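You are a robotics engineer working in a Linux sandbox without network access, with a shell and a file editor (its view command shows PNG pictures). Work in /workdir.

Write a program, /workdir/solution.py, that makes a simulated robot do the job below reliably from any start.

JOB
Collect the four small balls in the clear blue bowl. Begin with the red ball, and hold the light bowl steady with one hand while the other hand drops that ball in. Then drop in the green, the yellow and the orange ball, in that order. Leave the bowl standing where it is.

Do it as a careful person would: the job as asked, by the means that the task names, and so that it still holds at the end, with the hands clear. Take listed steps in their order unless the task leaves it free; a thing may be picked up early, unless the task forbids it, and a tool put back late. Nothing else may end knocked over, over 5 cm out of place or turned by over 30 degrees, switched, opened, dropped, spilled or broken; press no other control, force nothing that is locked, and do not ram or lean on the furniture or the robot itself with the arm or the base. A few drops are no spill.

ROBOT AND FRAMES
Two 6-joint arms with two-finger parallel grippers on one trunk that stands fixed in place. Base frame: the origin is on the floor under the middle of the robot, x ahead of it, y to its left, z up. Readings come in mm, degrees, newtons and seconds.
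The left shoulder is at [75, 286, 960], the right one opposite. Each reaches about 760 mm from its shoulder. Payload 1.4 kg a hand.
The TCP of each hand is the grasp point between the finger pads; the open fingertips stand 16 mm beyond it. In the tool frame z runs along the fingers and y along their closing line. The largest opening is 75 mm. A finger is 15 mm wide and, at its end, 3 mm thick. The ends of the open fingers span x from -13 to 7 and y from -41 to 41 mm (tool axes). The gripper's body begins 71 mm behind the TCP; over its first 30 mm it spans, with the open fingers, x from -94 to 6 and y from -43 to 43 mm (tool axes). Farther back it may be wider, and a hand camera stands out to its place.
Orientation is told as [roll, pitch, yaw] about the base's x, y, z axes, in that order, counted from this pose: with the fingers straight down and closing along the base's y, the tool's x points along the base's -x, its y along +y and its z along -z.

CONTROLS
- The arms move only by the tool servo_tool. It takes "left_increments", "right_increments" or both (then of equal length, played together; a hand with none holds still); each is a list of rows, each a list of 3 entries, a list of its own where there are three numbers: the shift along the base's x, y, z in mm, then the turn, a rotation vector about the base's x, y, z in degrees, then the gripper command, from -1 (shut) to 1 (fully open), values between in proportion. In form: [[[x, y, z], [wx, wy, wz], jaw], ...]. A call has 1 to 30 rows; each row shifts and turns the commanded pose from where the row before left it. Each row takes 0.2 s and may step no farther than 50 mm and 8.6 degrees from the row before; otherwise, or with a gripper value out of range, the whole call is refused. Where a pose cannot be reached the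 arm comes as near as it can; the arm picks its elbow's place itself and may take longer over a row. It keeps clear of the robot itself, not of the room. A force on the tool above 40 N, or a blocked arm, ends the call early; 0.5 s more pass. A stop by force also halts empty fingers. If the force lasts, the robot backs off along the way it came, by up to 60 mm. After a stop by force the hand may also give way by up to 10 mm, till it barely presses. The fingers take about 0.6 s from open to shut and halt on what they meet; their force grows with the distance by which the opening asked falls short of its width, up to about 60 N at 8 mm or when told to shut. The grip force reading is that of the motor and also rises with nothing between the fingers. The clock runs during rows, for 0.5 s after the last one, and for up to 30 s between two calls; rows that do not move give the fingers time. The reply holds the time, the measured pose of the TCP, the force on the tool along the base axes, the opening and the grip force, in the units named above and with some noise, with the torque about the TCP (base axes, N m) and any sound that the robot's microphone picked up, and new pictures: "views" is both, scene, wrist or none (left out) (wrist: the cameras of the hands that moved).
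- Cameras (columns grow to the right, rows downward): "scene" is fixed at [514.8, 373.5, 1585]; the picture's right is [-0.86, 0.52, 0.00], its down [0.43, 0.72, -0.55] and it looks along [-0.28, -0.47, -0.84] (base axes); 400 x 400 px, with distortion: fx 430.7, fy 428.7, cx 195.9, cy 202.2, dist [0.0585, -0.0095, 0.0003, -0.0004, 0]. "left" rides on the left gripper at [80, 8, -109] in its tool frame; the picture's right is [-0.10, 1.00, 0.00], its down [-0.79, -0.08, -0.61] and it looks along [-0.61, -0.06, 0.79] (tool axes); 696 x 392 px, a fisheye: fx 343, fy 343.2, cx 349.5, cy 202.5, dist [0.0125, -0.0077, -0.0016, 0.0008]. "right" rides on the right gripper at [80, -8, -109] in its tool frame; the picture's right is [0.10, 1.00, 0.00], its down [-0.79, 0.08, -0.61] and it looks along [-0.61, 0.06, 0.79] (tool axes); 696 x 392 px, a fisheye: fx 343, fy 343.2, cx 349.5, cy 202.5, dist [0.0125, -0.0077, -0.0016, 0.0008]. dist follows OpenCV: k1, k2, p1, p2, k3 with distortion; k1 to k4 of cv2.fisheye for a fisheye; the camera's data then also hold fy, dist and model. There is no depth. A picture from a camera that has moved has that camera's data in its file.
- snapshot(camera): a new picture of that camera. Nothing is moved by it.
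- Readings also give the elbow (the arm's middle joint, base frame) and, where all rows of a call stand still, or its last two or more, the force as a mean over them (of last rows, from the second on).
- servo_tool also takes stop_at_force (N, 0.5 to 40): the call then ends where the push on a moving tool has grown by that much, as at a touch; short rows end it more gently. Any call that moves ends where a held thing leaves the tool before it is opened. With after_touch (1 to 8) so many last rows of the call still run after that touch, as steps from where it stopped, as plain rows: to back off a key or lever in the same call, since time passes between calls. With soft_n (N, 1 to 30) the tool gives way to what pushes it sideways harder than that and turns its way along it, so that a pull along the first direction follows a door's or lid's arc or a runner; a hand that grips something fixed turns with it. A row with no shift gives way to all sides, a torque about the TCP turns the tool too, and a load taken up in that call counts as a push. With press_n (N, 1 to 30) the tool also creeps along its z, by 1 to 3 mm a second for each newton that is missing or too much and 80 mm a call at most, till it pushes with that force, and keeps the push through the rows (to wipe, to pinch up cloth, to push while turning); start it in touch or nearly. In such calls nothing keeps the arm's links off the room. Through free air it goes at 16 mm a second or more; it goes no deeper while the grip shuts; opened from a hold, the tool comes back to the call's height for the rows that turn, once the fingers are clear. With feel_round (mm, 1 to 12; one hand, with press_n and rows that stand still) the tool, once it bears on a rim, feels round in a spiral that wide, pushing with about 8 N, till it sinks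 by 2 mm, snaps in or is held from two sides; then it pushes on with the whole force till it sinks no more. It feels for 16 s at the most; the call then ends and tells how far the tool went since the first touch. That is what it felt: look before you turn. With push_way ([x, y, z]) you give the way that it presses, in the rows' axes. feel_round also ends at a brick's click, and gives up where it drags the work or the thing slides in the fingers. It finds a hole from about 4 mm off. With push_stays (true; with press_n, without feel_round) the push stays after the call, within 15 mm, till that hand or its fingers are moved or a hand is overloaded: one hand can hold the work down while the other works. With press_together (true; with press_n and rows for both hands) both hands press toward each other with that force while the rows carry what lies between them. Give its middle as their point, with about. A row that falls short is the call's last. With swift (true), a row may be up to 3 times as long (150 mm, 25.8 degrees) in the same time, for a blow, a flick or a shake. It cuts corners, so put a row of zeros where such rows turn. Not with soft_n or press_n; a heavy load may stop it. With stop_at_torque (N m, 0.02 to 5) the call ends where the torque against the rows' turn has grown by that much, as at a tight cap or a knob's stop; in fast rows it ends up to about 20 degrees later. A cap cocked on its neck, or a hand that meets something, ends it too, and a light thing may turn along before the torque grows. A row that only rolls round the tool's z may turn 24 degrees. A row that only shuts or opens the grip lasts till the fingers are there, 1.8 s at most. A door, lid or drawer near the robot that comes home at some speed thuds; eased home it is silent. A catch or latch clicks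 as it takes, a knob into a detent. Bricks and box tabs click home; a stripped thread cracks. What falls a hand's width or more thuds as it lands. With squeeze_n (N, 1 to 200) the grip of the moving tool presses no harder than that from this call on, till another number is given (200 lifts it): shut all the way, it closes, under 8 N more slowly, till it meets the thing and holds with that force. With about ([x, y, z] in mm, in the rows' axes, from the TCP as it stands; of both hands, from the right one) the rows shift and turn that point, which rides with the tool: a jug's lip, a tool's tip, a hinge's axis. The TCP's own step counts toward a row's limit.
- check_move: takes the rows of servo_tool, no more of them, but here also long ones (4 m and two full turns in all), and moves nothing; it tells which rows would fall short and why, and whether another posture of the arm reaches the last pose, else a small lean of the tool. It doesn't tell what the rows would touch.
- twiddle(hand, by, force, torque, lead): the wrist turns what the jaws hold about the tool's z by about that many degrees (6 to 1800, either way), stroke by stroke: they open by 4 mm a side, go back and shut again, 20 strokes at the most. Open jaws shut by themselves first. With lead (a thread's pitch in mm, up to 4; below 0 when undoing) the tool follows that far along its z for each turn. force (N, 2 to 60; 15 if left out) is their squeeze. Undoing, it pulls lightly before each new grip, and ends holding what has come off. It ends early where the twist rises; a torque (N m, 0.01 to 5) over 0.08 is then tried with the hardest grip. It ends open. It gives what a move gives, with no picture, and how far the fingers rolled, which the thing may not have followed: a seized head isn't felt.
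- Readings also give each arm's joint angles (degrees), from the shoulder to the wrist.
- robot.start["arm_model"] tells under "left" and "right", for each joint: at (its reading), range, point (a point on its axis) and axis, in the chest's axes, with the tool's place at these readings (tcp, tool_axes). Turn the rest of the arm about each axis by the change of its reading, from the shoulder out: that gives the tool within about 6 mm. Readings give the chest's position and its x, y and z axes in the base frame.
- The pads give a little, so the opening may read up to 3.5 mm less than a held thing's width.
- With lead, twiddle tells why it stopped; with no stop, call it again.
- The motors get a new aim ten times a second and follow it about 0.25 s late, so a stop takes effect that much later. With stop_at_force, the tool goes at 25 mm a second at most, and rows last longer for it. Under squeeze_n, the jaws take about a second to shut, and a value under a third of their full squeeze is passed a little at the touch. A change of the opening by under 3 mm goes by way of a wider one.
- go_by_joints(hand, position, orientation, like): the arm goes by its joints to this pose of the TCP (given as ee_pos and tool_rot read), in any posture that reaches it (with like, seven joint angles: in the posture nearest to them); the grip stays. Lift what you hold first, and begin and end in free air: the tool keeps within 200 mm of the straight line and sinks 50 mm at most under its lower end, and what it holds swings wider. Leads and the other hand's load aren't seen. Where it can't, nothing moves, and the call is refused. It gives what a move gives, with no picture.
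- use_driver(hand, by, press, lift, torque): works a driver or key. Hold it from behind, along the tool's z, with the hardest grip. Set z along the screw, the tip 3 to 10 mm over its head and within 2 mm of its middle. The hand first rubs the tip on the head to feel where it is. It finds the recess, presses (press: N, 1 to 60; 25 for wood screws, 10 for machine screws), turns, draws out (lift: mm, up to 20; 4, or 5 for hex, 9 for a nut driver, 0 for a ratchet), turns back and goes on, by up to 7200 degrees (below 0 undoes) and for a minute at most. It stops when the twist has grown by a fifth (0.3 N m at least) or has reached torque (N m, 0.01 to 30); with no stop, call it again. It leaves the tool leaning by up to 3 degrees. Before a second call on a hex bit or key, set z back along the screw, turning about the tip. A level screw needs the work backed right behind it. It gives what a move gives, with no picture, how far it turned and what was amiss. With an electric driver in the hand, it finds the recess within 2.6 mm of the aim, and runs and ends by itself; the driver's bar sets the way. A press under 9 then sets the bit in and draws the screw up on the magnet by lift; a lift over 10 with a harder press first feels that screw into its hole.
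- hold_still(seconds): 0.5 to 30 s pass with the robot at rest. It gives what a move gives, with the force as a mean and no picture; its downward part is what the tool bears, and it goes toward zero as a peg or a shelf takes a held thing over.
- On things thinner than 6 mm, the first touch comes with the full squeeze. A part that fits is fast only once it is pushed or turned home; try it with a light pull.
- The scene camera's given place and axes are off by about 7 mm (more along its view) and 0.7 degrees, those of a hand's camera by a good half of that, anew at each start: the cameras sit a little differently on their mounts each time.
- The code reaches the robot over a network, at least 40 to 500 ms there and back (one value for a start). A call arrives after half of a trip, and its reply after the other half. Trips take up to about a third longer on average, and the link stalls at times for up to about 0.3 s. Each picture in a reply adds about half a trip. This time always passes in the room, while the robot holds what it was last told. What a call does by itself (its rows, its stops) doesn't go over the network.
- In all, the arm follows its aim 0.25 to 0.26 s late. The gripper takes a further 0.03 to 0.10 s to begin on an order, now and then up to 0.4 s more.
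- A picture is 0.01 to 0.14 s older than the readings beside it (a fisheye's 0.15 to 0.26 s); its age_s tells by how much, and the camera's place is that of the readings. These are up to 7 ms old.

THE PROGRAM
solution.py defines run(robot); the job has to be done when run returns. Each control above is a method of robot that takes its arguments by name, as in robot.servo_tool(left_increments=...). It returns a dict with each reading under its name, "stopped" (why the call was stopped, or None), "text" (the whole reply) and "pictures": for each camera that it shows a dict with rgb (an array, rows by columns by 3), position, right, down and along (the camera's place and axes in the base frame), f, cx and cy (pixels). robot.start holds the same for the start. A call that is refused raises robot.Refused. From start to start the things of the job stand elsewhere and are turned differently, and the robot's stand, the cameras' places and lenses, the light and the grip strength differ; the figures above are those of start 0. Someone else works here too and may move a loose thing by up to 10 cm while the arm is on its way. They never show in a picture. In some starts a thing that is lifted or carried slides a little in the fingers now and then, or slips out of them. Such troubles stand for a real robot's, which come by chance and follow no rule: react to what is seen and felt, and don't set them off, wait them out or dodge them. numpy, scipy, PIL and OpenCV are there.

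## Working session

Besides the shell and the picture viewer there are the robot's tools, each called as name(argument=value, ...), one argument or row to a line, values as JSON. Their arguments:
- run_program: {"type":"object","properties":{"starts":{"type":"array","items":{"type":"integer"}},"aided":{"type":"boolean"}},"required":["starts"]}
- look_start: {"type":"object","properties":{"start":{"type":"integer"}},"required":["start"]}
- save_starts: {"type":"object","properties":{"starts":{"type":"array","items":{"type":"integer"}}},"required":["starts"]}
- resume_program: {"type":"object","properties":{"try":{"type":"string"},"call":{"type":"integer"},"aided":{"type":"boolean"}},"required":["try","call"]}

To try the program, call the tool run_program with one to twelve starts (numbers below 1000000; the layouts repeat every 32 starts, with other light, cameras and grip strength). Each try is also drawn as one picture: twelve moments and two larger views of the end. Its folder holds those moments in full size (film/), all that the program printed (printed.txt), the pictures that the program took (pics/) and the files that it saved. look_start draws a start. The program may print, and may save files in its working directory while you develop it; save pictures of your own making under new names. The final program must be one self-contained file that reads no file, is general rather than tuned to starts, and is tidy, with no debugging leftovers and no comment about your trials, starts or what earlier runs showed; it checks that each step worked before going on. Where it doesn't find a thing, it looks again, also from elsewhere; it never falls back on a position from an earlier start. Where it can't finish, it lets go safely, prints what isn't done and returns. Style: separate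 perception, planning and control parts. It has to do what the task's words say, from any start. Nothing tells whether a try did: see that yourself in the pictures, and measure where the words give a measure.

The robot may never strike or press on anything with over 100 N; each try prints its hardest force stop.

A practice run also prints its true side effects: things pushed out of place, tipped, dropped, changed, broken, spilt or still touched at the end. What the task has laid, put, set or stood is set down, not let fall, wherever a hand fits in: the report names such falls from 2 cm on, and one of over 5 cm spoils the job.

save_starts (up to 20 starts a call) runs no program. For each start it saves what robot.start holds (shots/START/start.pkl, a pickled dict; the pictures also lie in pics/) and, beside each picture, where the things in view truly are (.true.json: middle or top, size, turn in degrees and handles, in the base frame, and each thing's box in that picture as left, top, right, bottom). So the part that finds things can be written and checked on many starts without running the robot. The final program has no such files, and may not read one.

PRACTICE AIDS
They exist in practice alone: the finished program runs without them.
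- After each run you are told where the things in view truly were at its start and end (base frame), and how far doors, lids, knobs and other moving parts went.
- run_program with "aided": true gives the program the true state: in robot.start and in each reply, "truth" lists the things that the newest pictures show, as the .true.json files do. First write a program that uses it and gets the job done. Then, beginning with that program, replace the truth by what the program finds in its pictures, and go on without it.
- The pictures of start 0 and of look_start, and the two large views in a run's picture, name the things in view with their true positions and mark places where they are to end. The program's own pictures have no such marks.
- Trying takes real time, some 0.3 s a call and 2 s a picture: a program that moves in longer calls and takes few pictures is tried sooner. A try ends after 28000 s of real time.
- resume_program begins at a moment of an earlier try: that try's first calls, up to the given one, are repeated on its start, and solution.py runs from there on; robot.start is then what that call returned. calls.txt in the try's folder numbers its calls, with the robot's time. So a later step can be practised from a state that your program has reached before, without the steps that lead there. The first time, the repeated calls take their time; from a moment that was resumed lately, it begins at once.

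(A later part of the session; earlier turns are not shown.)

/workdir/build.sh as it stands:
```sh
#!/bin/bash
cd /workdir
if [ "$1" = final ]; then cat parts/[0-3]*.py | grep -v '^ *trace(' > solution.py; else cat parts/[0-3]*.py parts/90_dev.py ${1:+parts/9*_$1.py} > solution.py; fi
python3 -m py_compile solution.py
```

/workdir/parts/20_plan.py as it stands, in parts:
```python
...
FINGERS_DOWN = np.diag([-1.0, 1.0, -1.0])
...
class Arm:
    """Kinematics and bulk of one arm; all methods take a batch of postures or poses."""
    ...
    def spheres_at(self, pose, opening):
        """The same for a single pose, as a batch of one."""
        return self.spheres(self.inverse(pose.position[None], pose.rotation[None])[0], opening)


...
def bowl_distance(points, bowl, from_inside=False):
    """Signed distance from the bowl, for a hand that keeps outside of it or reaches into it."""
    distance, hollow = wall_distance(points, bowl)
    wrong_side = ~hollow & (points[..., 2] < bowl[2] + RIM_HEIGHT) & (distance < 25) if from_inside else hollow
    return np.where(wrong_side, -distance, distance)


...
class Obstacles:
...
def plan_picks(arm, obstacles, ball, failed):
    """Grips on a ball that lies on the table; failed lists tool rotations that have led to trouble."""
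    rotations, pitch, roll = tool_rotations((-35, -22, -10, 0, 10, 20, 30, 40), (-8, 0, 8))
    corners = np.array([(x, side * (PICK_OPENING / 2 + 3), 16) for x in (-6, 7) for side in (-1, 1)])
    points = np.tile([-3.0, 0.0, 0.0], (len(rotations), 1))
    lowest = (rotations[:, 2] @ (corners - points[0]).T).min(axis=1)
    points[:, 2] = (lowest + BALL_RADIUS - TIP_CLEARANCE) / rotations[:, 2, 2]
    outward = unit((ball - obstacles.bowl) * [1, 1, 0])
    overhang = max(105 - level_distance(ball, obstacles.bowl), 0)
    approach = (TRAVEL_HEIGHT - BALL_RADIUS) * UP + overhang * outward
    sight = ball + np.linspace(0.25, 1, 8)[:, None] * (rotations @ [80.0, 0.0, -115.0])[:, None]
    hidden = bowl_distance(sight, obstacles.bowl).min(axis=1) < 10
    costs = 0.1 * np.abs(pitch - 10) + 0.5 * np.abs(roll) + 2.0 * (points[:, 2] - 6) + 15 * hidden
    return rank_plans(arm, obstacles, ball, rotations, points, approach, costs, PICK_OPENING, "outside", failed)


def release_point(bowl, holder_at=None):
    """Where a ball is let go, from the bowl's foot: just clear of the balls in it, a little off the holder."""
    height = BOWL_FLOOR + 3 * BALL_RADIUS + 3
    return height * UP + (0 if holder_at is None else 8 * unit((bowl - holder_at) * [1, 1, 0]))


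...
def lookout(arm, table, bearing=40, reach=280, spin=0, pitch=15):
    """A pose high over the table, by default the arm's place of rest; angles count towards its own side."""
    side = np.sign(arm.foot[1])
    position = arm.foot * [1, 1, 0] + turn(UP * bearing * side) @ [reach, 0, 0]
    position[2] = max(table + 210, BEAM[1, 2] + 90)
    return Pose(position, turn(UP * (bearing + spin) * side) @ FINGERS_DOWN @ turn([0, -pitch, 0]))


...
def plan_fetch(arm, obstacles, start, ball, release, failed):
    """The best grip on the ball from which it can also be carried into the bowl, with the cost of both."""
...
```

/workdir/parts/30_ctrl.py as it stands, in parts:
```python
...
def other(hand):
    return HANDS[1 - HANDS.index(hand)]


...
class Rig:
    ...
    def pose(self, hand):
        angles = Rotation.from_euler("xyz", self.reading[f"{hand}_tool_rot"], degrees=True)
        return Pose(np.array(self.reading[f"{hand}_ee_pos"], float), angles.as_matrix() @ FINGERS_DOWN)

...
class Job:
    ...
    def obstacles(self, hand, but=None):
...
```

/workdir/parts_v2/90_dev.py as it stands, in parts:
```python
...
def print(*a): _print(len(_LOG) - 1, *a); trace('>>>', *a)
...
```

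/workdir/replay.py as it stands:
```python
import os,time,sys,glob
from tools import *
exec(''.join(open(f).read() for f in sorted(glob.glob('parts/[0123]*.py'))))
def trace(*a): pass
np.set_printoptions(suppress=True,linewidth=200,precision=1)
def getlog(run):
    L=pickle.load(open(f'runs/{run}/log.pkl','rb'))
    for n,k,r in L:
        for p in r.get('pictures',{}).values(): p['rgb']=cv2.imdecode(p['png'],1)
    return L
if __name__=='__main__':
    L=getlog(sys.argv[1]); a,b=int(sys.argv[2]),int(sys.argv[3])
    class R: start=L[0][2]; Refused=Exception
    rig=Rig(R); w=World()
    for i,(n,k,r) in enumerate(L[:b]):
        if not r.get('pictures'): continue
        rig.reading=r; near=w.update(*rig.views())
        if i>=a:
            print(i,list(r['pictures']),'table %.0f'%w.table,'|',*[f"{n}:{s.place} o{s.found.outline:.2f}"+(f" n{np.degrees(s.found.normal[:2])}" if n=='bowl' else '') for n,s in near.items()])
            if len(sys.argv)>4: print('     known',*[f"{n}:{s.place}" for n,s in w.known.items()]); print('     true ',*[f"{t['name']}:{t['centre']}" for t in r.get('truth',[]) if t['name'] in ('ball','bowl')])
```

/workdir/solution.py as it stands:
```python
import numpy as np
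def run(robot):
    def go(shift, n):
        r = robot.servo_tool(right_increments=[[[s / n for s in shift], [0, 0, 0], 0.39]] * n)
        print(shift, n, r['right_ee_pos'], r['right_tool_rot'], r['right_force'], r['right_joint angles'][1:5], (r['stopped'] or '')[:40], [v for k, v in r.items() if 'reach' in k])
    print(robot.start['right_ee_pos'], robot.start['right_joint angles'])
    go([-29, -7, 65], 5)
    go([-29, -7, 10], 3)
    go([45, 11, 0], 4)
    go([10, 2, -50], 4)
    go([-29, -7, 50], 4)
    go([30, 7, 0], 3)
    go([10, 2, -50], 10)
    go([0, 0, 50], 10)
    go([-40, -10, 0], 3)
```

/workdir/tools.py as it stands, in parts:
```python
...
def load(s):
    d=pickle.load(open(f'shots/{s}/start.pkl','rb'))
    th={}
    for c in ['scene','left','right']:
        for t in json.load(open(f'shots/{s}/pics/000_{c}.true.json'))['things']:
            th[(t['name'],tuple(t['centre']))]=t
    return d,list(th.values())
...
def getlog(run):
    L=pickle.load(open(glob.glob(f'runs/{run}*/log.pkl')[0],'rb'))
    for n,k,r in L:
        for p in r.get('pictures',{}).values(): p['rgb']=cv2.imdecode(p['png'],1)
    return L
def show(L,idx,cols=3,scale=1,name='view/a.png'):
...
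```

View /workdir/view/a.png

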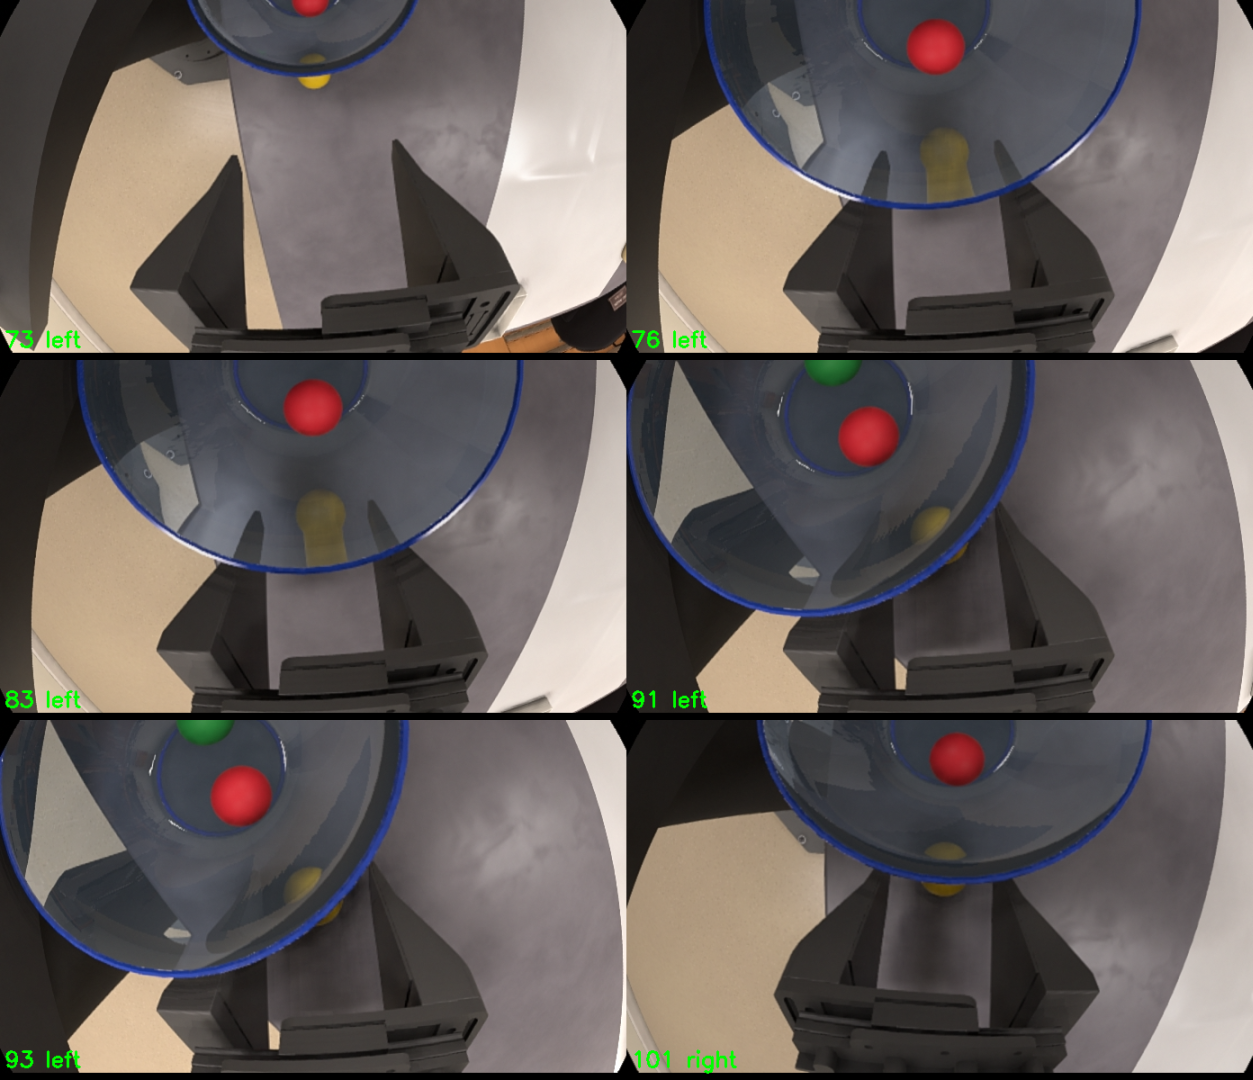

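```bash
cd /workdir && python3 - <<'EOF'
def sub(s, old, new):
    assert s.count(old) == 1, (s.count(old), old)
    return s.replace(old, new)
p='parts/20_plan.py'; s=open(p).read()
s=sub(s,'''    hidden = bowl_distance(sight, obstacles.bowl).min(axis=1) < 10
    costs = 0.1 * np.abs(pitch - 10) + 0.5 * np.abs(roll) + 2.0 * (points[:, 2] - 6) + 15 * hidden
''','''    hidden = np.clip(14 - bowl_distance(sight, obstacles.bowl).min(axis=1), 0, 18)     # by the bowl's wall
    costs = 0.1 * np.abs(pitch - 10) + 0.5 * np.abs(roll) + 2.0 * (points[:, 2] - 6) + 5 * hidden
''')
open(p,'w').write(s)
EOF
cat > ev15.py <<'EOF'
# picks of a ball lying close round the bowl
import os
os.environ['OMP_NUM_THREADS']='1'; os.environ['OPENBLAS_NUM_THREADS']='1'
from replay import *
from multiprocessing import Pool
d,th=load(0); arms={h:Arm(d['arm_model'][h],d['chest position'],d['chest axes']) for h in HANDS}
def rpy(R): return Rotation.from_matrix(R@FINGERS_DOWN.T).as_euler('xyz',degrees=True).round()
def job(a):
    bowl,dist=a; bowl=np.array([*bowl,740.]); out=f'{bowl[:2]} d{dist}:'
    for ang in range(0,360,45):
        ball=bowl+[dist*np.cos(np.radians(ang)),dist*np.sin(np.radians(ang)),13]; best=None
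        for h in HANDS:
            o=other(h); ob=Obstacles(bowl,[],arms[o].spheres_at(lookout(arms[o],740),75))
            f=plan_fetch(arms[h],ob,lookout(arms[h],740),ball,release_point(bowl),[])
            if f and (best is None or f.cost<best[0].cost): best=f,h
        if best:
            f,h=best; sight=ball+np.linspace(.25,1,8)[:,None]*(f.pose.rotation@[80,0,-115.])
            out+=f' {ang}:{h[0]}{f.cost:.0f}(s{bowl_distance(sight,bowl).min():.0f})'
        else: out+=f' {ang}:--'
    return out
if __name__=='__main__':
    with Pool(2) as P:
        for o in P.imap(job,[(b,x) for b in ((400,0),(350,80),(500,-60)) for x in (58,66,76,90)]): print(o,flush=True)
EOF
python3 ev15.py; ./build.sh slip; sed -i 's/^SEED, P_WHEN = .*/SEED, P_WHEN = 1, [0.15, 0.85, 0.0, 0.0]/' solution.py
```

```text
[400.   0.] d58: 0:-- 45:l181(s-21) 90:l173(s-15) 135:r174(s-15) 180:-- 225:l174(s-15) 270:r172(s-15) 315:r181(s-21)
[400.   0.] d66: 0:-- 45:l156(s2) 90:l83(s48) 135:l79(s48) 180:r173(s-7) 225:r79(s48) 270:r83(s48) 315:r156(s2)
[400.   0.] d76: 0:-- 45:l97(s56) 90:l61(s58) 135:l57(s58) 180:r133(s3) 225:r57(s58) 270:r61(s58) 315:r97(s56)
[400.   0.] d90: 0:l246(s-30) 45:l69(s22) 90:l50(s24) 135:l49(s67) 180:r76(s14) 225:r49(s67) 270:r50(s24) 315:r69(s22)
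[350.  80.] d58: 0:-- 45:l155(s-15) 90:l150(s-15) 135:-- 180:-- 225:l172(s-21) 270:-- 315:r178(s-21)
[350.  80.] d66: 0:l198(s-26) 45:l133(s2) 90:l75(s48) 135:r226(s-26) 180:-- 225:r120(s48) 270:r85(s48) 315:r98(s48)
[350.  80.] d76: 0:l162(s-24) 45:l79(s10) 90:l54(s58) 135:l94(s56) 180:r216(s-24) 225:r83(s57) 270:r63(s58) 315:r82(s58)
[350.  80.] d90: 0:l103(s19) 45:l50(s24) 90:l40(s24) 135:l68(s14) 180:l210(s-30) 225:r62(s70) 270:r55(s24) 315:r59(s24)
[500. -60.] d58: 0:-- 45:-- 90:l208(s-4) 135:r170(s-15) 180:-- 225:-- 270:r167(s-15) 315:--
[500. -60.] d66: 0:-- 45:-- 90:l109(s48) 135:r98(s48) 180:r88(s48) 225:r87(s48) 270:r93(s48) 315:--
[500. -60.] d76: 0:-- 45:-- 90:l87(s58) 135:r82(s58) 180:r66(s58) 225:r65(s58) 270:r71(s58) 315:r227(s-6)
[500. -60.] d90: 0:-- 45:l152(s24) 90:l77(s24) 135:r63(s24) 180:r59(s67) 225:r58(s67) 270:r59(s24) 315:r105(s19)
```

run_program(
  starts=[6,7,38,39,10,15,16,29],
  aided=true,
)

```text
start 6: the program ran to its end; ended at 335 s after 121 calls; force stops 0; side effects: none; picture: runs/016_start6/film.png
truly, at the start (base frame, mm): ball middle [588.0, -178.0, 753.0], turned -21.0 degrees; bowl middle [378.0, -33.0, 778.0], turned -29.0 degrees; ball middle [416.0, 194.0, 753.0], turned 147.0 degrees; ball middle [617.0, -283.0, 753.0], turned 107.0 degrees; ball middle [476.0, 110.0, 753.0], turned 82.0 degrees
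truly, at the end (base frame, mm): ball middle [370.0, -50.0, 757.0], turned -17.0 degrees; bowl middle [377.0, -36.0, 778.0], turned -29.0 degrees; ball middle [369.0, -13.0, 757.0], turned 60.0 degrees; ball middle [400.0, -33.0, 757.0], turned -139.0 degrees; ball middle [379.0, -31.0, 773.0], turned 48.0 degrees
truly, parts that move: laptop enter key slides from 0 (shut) to 2 (open) mm: -0 at the start, -0 to -0 on the way, -0 at the end; laptop power button slides from 0 (shut) to 1 (open) mm: -0 at the start, -0 to -0 on the way, -0 at the end
19 Trying again: the right hand was stopped: injected slip.
47 ! {'heard': 'thud'}
49 Trying again: the left hand was stopped: injected slip.
75 ! {'heard': 'thud'}
77 Trying again: the right hand was stopped: injected slip.
104 Trying again: the left hand was stopped: injected slip.
121 All four balls are in the bowl.

start 7: the program ran to its end; ended at 315 s after 120 calls; force stops 0; side effects: none; picture: runs/016_start7/film.png
truly, at the start (base frame, mm): ball middle [392.0, 85.0, 753.0], turned -55.0 degrees; bowl middle [231.0, 202.0, 778.0], turned 100.0 degrees; ball middle [83.0, 499.0, 753.0], turned 84.0 degrees; ball middle [320.0, 94.0, 753.0], turned 135.0 degrees; ball middle [247.0, 398.0, 753.0], turned -48.0 degrees
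truly, at the end (base frame, mm): ball middle [254.0, 195.0, 757.0], turned -135.0 degrees; bowl middle [229.0, 202.0, 778.0], turned 103.0 degrees; ball middle [214.0, 222.0, 757.0], turned 61.0 degrees; ball middle [227.0, 195.0, 757.0], turned 120.0 degrees; ball middle [202.0, 199.0, 761.0], turned -45.0 degrees; plastic table sheet middle [548.0, 477.0, 741.0], its own corners [[33.0, 686.0, 740.0], [768.0, -53.0, 740.0], [1084.0, 265.0, 740.0], [473.0, 878.0, 740.0]], 100% lying open
16 ! {'heard': 'thud'}
18 Trying again: the right hand was stopped: injected slip.
47 ! {'heard': 'thud'}
49 Trying again: the left hand was stopped: injected slip.
75 Trying again: the left hand was stopped: injected slip.
103 Trying again: the left hand was stopped: injected slip.
120 All four balls are in the bowl.

start 38: the program ran to its end; ended at 310 s after 120 calls; force stops 0; side effects: none; picture: runs/016_start38/film.png
truly, at the start (base frame, mm): ball middle [588.0, -178.0, 753.0], turned -21.0 degrees; bowl middle [378.0, -32.0, 778.0], turned -29.0 degrees; ball middle [416.0, 195.0, 753.0], turned 147.0 degrees; ball middle [617.0, -283.0, 753.0], turned 107.0 degrees; ball middle [476.0, 110.0, 753.0], turned 82.0 degrees
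truly, at the end (base frame, mm): ball middle [376.0, -10.0, 757.0], turned 81.0 degrees; bowl middle [380.0, -35.0, 778.0], turned -27.0 degrees; ball middle [388.0, -59.0, 757.0], turned 169.0 degrees; ball middle [362.0, -54.0, 757.0], turned 56.0 degrees; ball middle [398.0, -26.0, 757.0], turned -39.0 degrees; webcam plug middle [563.0, 548.0, 757.0], turned -35.0 degrees; laptop enter key middle [551.0, 627.0, 768.0], slid to -0.0 (shut 0.0, open 2.0); depth camera plug middle [632.0, 541.0, 756.0], turned 55.0 degrees
truly, parts that move: laptop enter key slides from 0 (shut) to 2 (open) mm: -0 at the start, -0 to -0 on the way, -0 at the end; laptop power button slides from 0 (shut) to 1 (open) mm: -0 at the start, -0 to -0 on the way, -0 at the end
16 ! {'heard': 'thud'}
18 Trying again: the right hand was stopped: injected slip.
46 ! {'heard': 'thud'}
48 Trying again: the left hand was stopped: injected slip.
73 ! {'heard': 'thud'}
75 Trying again: the right hand was stopped: injected slip.
101 ! {'heard': 'thud'}
103 Trying again: the left hand was stopped: injected slip.
120 All four balls are in the bowl.

start 39: the program ran to its end; ended at 286 s after 107 calls; force stops 0; side effects: none; picture: runs/016_start39/film.png
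truly, at the start (base frame, mm): ball middle [392.0, 85.0, 753.0], turned -55.0 degrees; bowl middle [231.0, 202.0, 778.0], turned 100.0 degrees; ball middle [83.0, 499.0, 753.0], turned 84.0 degrees; ball middle [320.0, 94.0, 753.0], turned 135.0 degrees; ball middle [247.0, 398.0, 753.0], turned -48.0 degrees; plastic table sheet middle [548.0, 477.0, 741.0], its own corners [[33.0, 686.0, 740.0], [768.0, -53.0, 740.0], [1084.0, 265.0, 740.0], [473.0, 878.0, 740.0]], 100% lying open
truly, at the end (base frame, mm): ball middle [241.0, 176.0, 757.0], turned 15.0 degrees; bowl middle [229.0, 199.0, 778.0], turned 99.0 degrees; ball middle [232.0, 201.0, 757.0], turned -78.0 degrees; ball middle [205.0, 202.0, 757.0], turned -43.0 degrees; ball middle [237.0, 227.0, 762.0], turned -59.0 degrees; plastic table sheet middle [548.0, 477.0, 741.0], its own corners [[33.0, 686.0, 740.0], [768.0, -53.0, 740.0], [1084.0, 265.0, 740.0], [473.0, 878.0, 740.0]], 100% lying open
17 Trying again: the right hand was stopped: injected slip.
45 ! {'heard': 'thud'}
47 Trying again: the left hand was stopped: injected slip.
72 ! {'heard': 'thud'}
74 Trying again: the left hand was stopped: injected slip.
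101 Trying again: the left hand was stopped: injected slip.
107 All four balls are in the bowl.

start 10: the program ran to its end; ended at 284 s after 109 calls; force stops 0; side effects: none; picture: runs/016_start10/film.png
truly, at the start (base frame, mm): ball middle [494.0, -319.0, 753.0], turned 135.0 degrees; bowl middle [514.0, -68.0, 778.0], turned 165.0 degrees; ball middle [433.0, 82.0, 753.0], turned 22.0 degrees; ball middle [394.0, -223.0, 753.0], turned 4.0 degrees; ball middle [455.0, 322.0, 753.0], turned -152.0 degrees
truly, at the end (base frame, mm): ball middle [495.0, -84.0, 757.0], turned 95.0 degrees; bowl middle [514.0, -71.0, 778.0], turned 165.0 degrees; ball middle [519.0, -95.0, 757.0], turned 135.0 degrees; ball middle [492.0, -58.0, 757.0], turned -46.0 degrees; ball middle [517.0, -68.0, 757.0], turned 130.0 degrees; ball tray middle [675.0, -535.0, 753.0], turned -90.0 degrees
16 ! {'heard': 'thud'}
18 Trying again: the right hand was stopped: injected slip.
46 ! {'heard': 'thud'}
48 Trying again: the left hand was stopped: injected slip.
75 Trying again: the right hand was stopped: injected slip.
102 Trying again: the left hand was stopped: injected slip.
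109 All four balls are in the bowl.

start 15: the program ran to its end; ended at 159 s after 60 calls; force stops 0; side effects: bowl was pushed out of place; picture: runs/016_start15/film.png
truly, at the start (base frame, mm): ball middle [488.0, -235.0, 753.0], turned 21.0 degrees; bowl middle [507.0, -15.0, 778.0], turned 40.0 degrees; ball middle [554.0, 158.0, 753.0], turned 90.0 degrees; ball middle [514.0, -293.0, 753.0], turned -43.0 degrees; ball middle [380.0, 179.0, 753.0], turned -69.0 degrees
truly, at the end (base frame, mm): ball middle [535.0, -179.0, 757.0], turned -74.0 degrees; bowl middle [523.0, -199.0, 778.0], turned 25.0 degrees; ball middle [554.0, 158.0, 753.0], turned 90.0 degrees; ball middle [514.0, -293.0, 753.0], turned -43.0 degrees; ball middle [380.0, 179.0, 753.0], turned -69.0 degrees
16 ! {'heard': 'thud'}
18 Trying again: the right hand was stopped: injected slip.
38 ! {'stopped': 'stopped in row 9 (left hand): the held thing left the tool; the commanded pose is now the measured one', 'stopped in row 9 (left hand)': 'the held thing left the tool; the commanded pose is now the measured one'}
39 Trying again: the right hand was stopped: stopped in row 9 (left hand): the held thing left the tool; the commanded pose is now the measured one.
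46 Trying again: no hand can get at the green ball.
48 Trying again: no hand can get at the green ball.
50 Trying again: no hand can get at the green ball.
52 Trying again: no hand can get at the green ball.
54 Trying again: no hand can get at the green ball.
56 Trying again: no hand can get at the green ball.
58 Trying again: no hand can get at the green ball.
60 Trying again: no hand can get at the green ball.
60 Stopping: the green ball could not be brought in.
60 Not in the bowl: green, yellow, orange.

start 16: the program ran to its end; ended at 274 s after 109 calls; force stops 0; side effects: none; picture: runs/016_start16/film.png
truly, at the start (base frame, mm): ball middle [567.0, -117.0, 753.0], turned -27.0 degrees; bowl middle [469.0, 61.0, 778.0], turned 164.0 degrees; ball middle [439.0, 239.0, 753.0], turned 76.0 degrees; ball middle [576.0, -273.0, 753.0], turned 84.0 degrees; ball middle [500.0, 172.0, 753.0], turned 99.0 degrees
truly, at the end (base frame, mm): ball middle [453.0, 78.0, 757.0], turned 54.0 degrees; bowl middle [467.0, 56.0, 778.0], turned 164.0 degrees; ball middle [471.0, 31.0, 757.0], turned 52.0 degrees; ball middle [451.0, 51.0, 757.0], turned -75.0 degrees; ball middle [478.0, 67.0, 757.0], turned 16.0 degrees
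17 ! {'heard': 'thud'}
19 Trying again: the right hand was stopped: injected slip.
48 Trying again: the left hand was stopped: injected slip.
73 ! {'heard': 'thud'}
75 Trying again: the right hand was stopped: injected slip.
103 Trying again: the left hand was stopped: injected slip.
109 All four balls are in the bowl.

start 29: the program ran to its end; ended at 328 s after 122 calls; force stops 0; side effects: none; picture: runs/016_start29/film.png
truly, at the start (base frame, mm): ball middle [554.0, -215.0, 753.0], turned -56.0 degrees; bowl middle [451.0, 79.0, 778.0], turned -42.0 degrees; ball middle [529.0, 281.0, 753.0], turned -113.0 degrees; ball middle [517.0, -293.0, 753.0], turned -83.0 degrees; ball middle [561.0, 353.0, 753.0], turned 21.0 degrees
truly, at the end (base frame, mm): ball middle [472.0, 85.0, 757.0], turned 76.0 degrees; bowl middle [451.0, 70.0, 778.0], turned -46.0 degrees; ball middle [425.0, 67.0, 757.0], turned -74.0 degrees; ball middle [471.0, 56.0, 757.0], turned -91.0 degrees; ball middle [448.0, 79.0, 765.0], turned 102.0 degrees
16 ! {'heard': 'thud'}
18 Trying again: the right hand was stopped: injected slip.
48 ! {'heard': 'thud'}
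50 Trying again: the left hand was stopped: injected slip.
75 ! {'heard': 'thud'}
77 Trying again: the right hand was stopped: injected slip.
103 ! {'heard': 'thud'}
105 Trying again: the left hand was stopped: injected slip.
122 All four balls are in the bowl.
```

```bash
cd /workdir; cut -c1-200 runs/016_start15/trace.txt | head -50; python3 - <<'EOF'
from tools import *
L=getlog('016_start15')
for i,(n,k,r) in list(enumerate(L))[19:46]:
    h='left' if 'left_increments' in k else 'right'
    bowl=[(t['centre'],t.get('tilt')) for t in r.get('truth',[]) if t['name']=='bowl']
    print(i,r['time'],h[0],len(k.get(h+'_increments',[])),'R',r['right_ee_pos'],r['right_tool_rot'],'L',r['left_ee_pos'],'o',r['left_opening'],r['right_opening'],bowl or '',(r['stopped'] or '')[:30])
EOF
```

```text
    2 {'left': 63}
    3 left bowl 0.75 [ 35.5 -23.5  77.5]
    5 left bowl 0.37 [29.9  0.2 58. ]
    6 left bowl 0 [14.1  0.1 27.7]
    7 left bowl settle [2.9 2.3 2.8]
    8 {'right': 70}
    9 right red 0.45 [  1.4  -2.6 106.7]
    11 right red 0.13 [-1.9  0.6 53.6]
    12 right red 0 [-2.9  1.6 14.1]
    13 right red settle [-2.5  2.4 -0.3]
    16 >>> ! {'heard': 'thud'}
    16 SLIP right 1 2 13 [500.6, -152.6, 867.2]
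    18 >>> Trying again: the right hand was stopped: injected slip.
    22 {'right': 77}
    23 right red 0.45 [ 15.7   2.6 103.1]
    25 right red 0.13 [ 9.7 -1.7 58.8]
    26 right red 0 [ 0.6 -1.9 15.6]
    27 right red settle [-6.  -1.9 -0. ]
    28 right red settle [5.9 0.2 1.2]
    29 right red settle [0.5 0.2 1.4]
    32 right bowl 0.55 [ 4.8 11.8 86.4]
    33 right bowl 0 [11.7  1.9 45.6]
    34 right drop [ -3.6  -4.4 -16.4] [22.1  5.6 21.5]
    38 >>> ! {'stopped': 'stopped in row 9 (left hand): the held thing left the tool; the commanded pose is now the measured one', 'stopped in row 9 (left hand)': 'the held thing left the tool; the co
    39 >>> Trying again: the right hand was stopped: stopped in row 9 (left hand): the held thing left the tool; the commanded pose is now the measured one.
    46 {}
    46 >>> Trying again: no hand can get at the green ball.
    48 {}
    48 >>> Trying again: no hand can get at the green ball.
    50 {}
    50 >>> Trying again: no hand can get at the green ball.
    52 {}
    52 >>> Trying again: no hand can get at the green ball.
    54 {}
    54 >>> Trying again: no hand can get at the green ball.
    56 {}
    56 >>> Trying again: no hand can get at the green ball.
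    58 {}
    58 >>> Trying again: no hand can get at the green ball.
    60 {}
    60 >>> Trying again: no hand can get at the green ball.
    60 >>> Stopping: the green ball could not be brought in.
    60 >>> Not in the bowl: green, yellow, orange.
19 57.3 r 3 R [503.2, -150.6, 867.7] [6.5, -3.7, -31.0] L [505.0, 47.2, 805.7] o 4.5 30.1 [([508.0, -17.0, 779.0], 2)] 
20 58.6 r 3 R [488.0, -175.0, 870.1] [5.6, -3.1, -30.9] L [505.0, 47.1, 805.7] o 4.5 30.1 [([508.0, -18.0, 779.0], 2)] 
21 59.7 r 2 R [488.0, -174.9, 869.9] [5.6, -3.1, -30.9] L [505.0, 47.1, 805.7] o 4.5 30.1 [([508.0, -18.0, 779.0], 2)] 
22 61.7 r 2 R [487.9, -175.0, 870.0] [5.6, -3.1, -30.9] L [505.0, 47.1, 805.7] o 4.5 30.1 [([508.0, -18.0, 779.0], 2)] 
23 66.1 r 10 R [489.6, -199.4, 862.4] [1.0, -9.3, 14.6] L [505.0, 47.1, 805.7] o 4.5 74.6 [([508.0, -18.0, 779.0], 2)] 
24 69.3 r 3 R [490.8, -199.6, 863.3] [0.8, -9.7, 15.1] L [505.1, 47.0, 805.7] o 4.5 51.7 [([508.0, -18.0, 779.0], 2)] 
25 71.4 r 7 R [492.5, -195.0, 817.0] [0.0, -11.1, 14.9] L [505.1, 47.0, 805.7] o 4.5 51.7 [([508.0, -18.0, 779.0], 2)] 
26 74.2 r 7 R [494.2, -195.4, 772.1] [0.1, -10.2, 14.9] L [505.0, 47.0, 805.6] o 4.5 51.7 [([508.0, -18.0, 779.0], 2)] 
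27 76.8 r 5 R [491.9, -197.6, 755.4] [0.0, -9.0, 15.2] L [505.0, 46.9, 805.6] o 4.5 51.5 [([508.0, -18.0, 779.0], 2)] 
28 79.7 r 7 R [502.8, -196.7, 759.2] [-0.1, -10.3, 15.2] L [505.1, 46.9, 805.6] o 4.5 51.7 [([508.0, -18.0, 779.0], 2)] 
29 82.7 r 7 R [498.5, -197.8, 757.7] [-0.1, -10.3, 15.2] L [505.1, 46.9, 805.6] o 4.5 51.7 [([508.0, -18.0, 779.0], 2)] 
30 86.2 r 3 R [497.0, -197.8, 755.1] [0.1, -10.1, 15.2] L [505.1, 46.9, 805.6] o 4.5 25.3 [([508.0, -18.0, 779.0], 2)] 
31 88.3 r 7 R [491.2, -199.3, 849.3] [0.0, -8.1, 15.1] L [505.1, 46.8, 805.6] o 4.5 25.3 [([508.0, -18.0, 779.0], 2)] 
32 91.4 r 11 R [502.1, -59.5, 876.6] [11.1, -9.4, 14.6] L [505.1, 46.8, 805.6] o 4.5 25.3 [([508.0, -18.0, 780.0], 2)] 
33 94.4 r 6 R [493.9, -47.4, 820.0] [10.6, -2.3, 15.0] L [505.1, 46.8, 805.6] o 4.5 25.3 [([508.0, -18.0, 780.0], 2)] 
34 97.3 r 7 R [483.0, -37.0, 792.0] [10.5, -1.0, 15.3] L [505.1, 44.9, 805.8] o 4.4 25.3 [([507.0, -21.0, 779.0], 1)] 
35 99.3 r 3 R [482.6, -37.4, 779.2] [10.2, -0.2, 15.2] L [505.0, 44.8, 805.7] o 4.5 25.3 [([507.0, -21.0, 779.0], 1)] 
36 100.8 r 3 R [481.5, -34.8, 777.9] [10.6, -0.1, 15.2] L [505.0, 43.2, 805.9] o 4.5 35.7 [([506.0, -23.0, 779.0], 1)] 
37 103.0 r 7 R [479.4, -63.3, 835.6] [9.7, 1.6, 15.0] L [503.1, 40.1, 806.3] o 4.5 35.7 [([504.0, -28.0, 781.0], 3)] 
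38 106.4 r 15 R [504.9, -291.9, 886.4] [11.2, -8.4, -9.5] L [512.6, 20.1, 821.4] o 0.0 74.8 [([523.0, -199.0, 778.0], 0)] stopped in row 9 (left hand): 
39 108.6 r 0 R [502.4, -291.8, 886.2] [11.1, -7.5, -9.6] L [512.2, 19.5, 821.1] o 0.0 74.8 [([523.0, -199.0, 778.0], 0)] 
40 110.0 r 3 R [478.1, -309.0, 891.2] [10.8, -6.7, -10.0] L [512.1, 19.5, 821.1] o 0.0 74.8 [([523.0, -199.0, 778.0], 0)] 
41 112.5 r 9 R [275.3, -481.9, 948.3] [0.7, -15.7, -40.0] L [512.1, 19.5, 821.1] o 0.0 74.8 [([523.0, -199.0, 778.0], 0)] 
42 114.0 l 3 R [275.3, -481.8, 948.2] [0.7, -15.7, -40.0] L [512.1, 19.5, 821.1] o 29.9 74.8 [([523.0, -199.0, 778.0], 0)] 
43 116.0 l 6 R [275.2, -481.8, 948.2] [0.7, -15.7, -40.0] L [501.2, 70.2, 880.0] o 29.9 74.8 [([523.0, -199.0, 778.0], 0)] 
44 119.5 l 14 R [275.1, -481.7, 948.1] [0.7, -15.7, -40.0] L [278.9, 480.7, 951.0] o 74.9 74.8 [([523.0, -199.0, 778.0], 0)] 
45 120.6 r 2 R [275.0, -481.7, 948.1] [0.7, -15.7, -40.0] L [278.1, 481.1, 951.3] o 74.9 74.8 [([523.0, -199.0, 778.0], 0)] 
```

View /workdir/runs/016_start15/film.png

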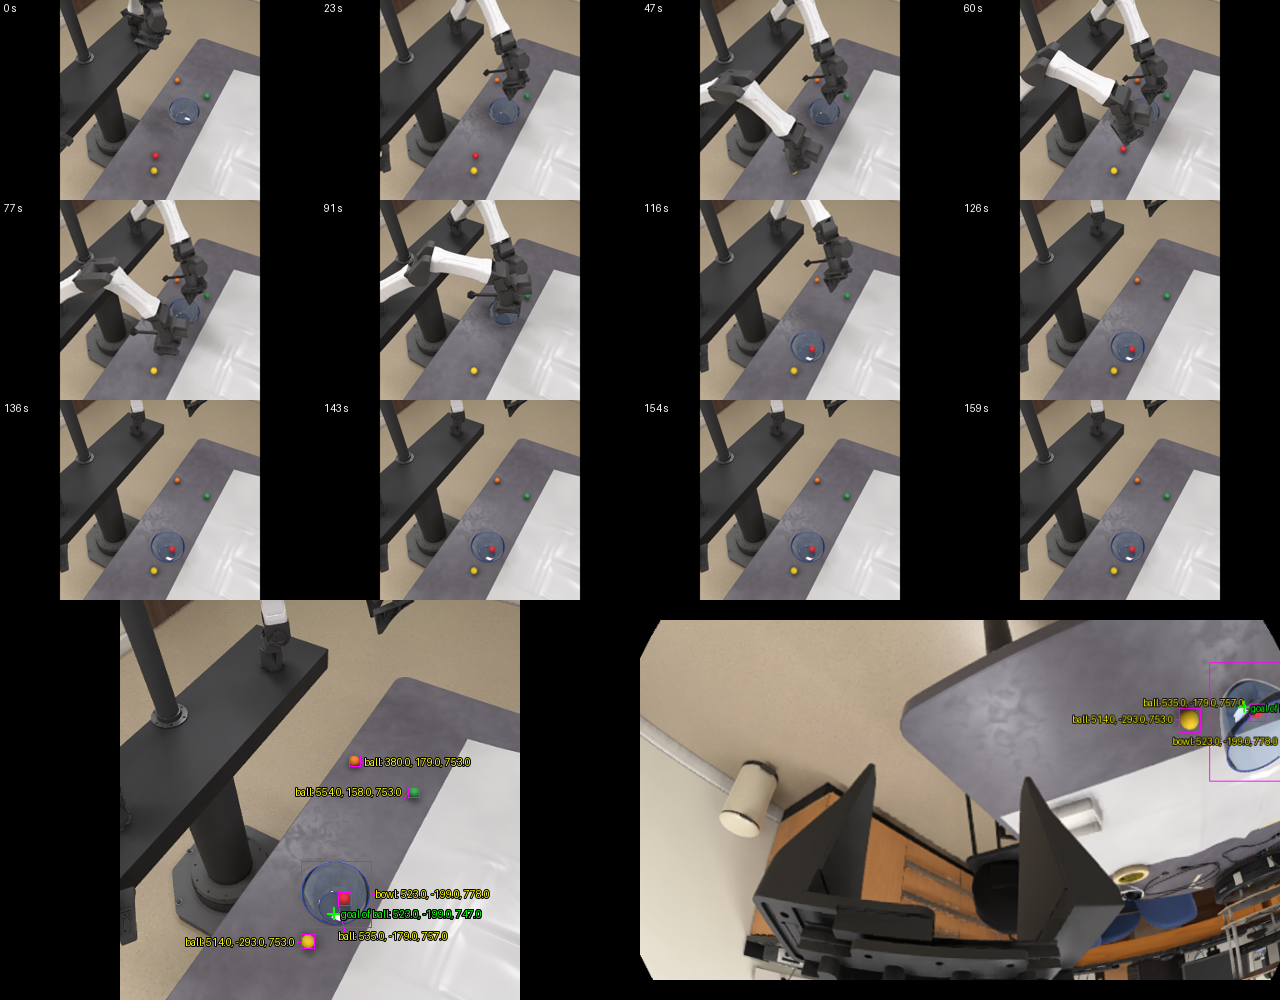

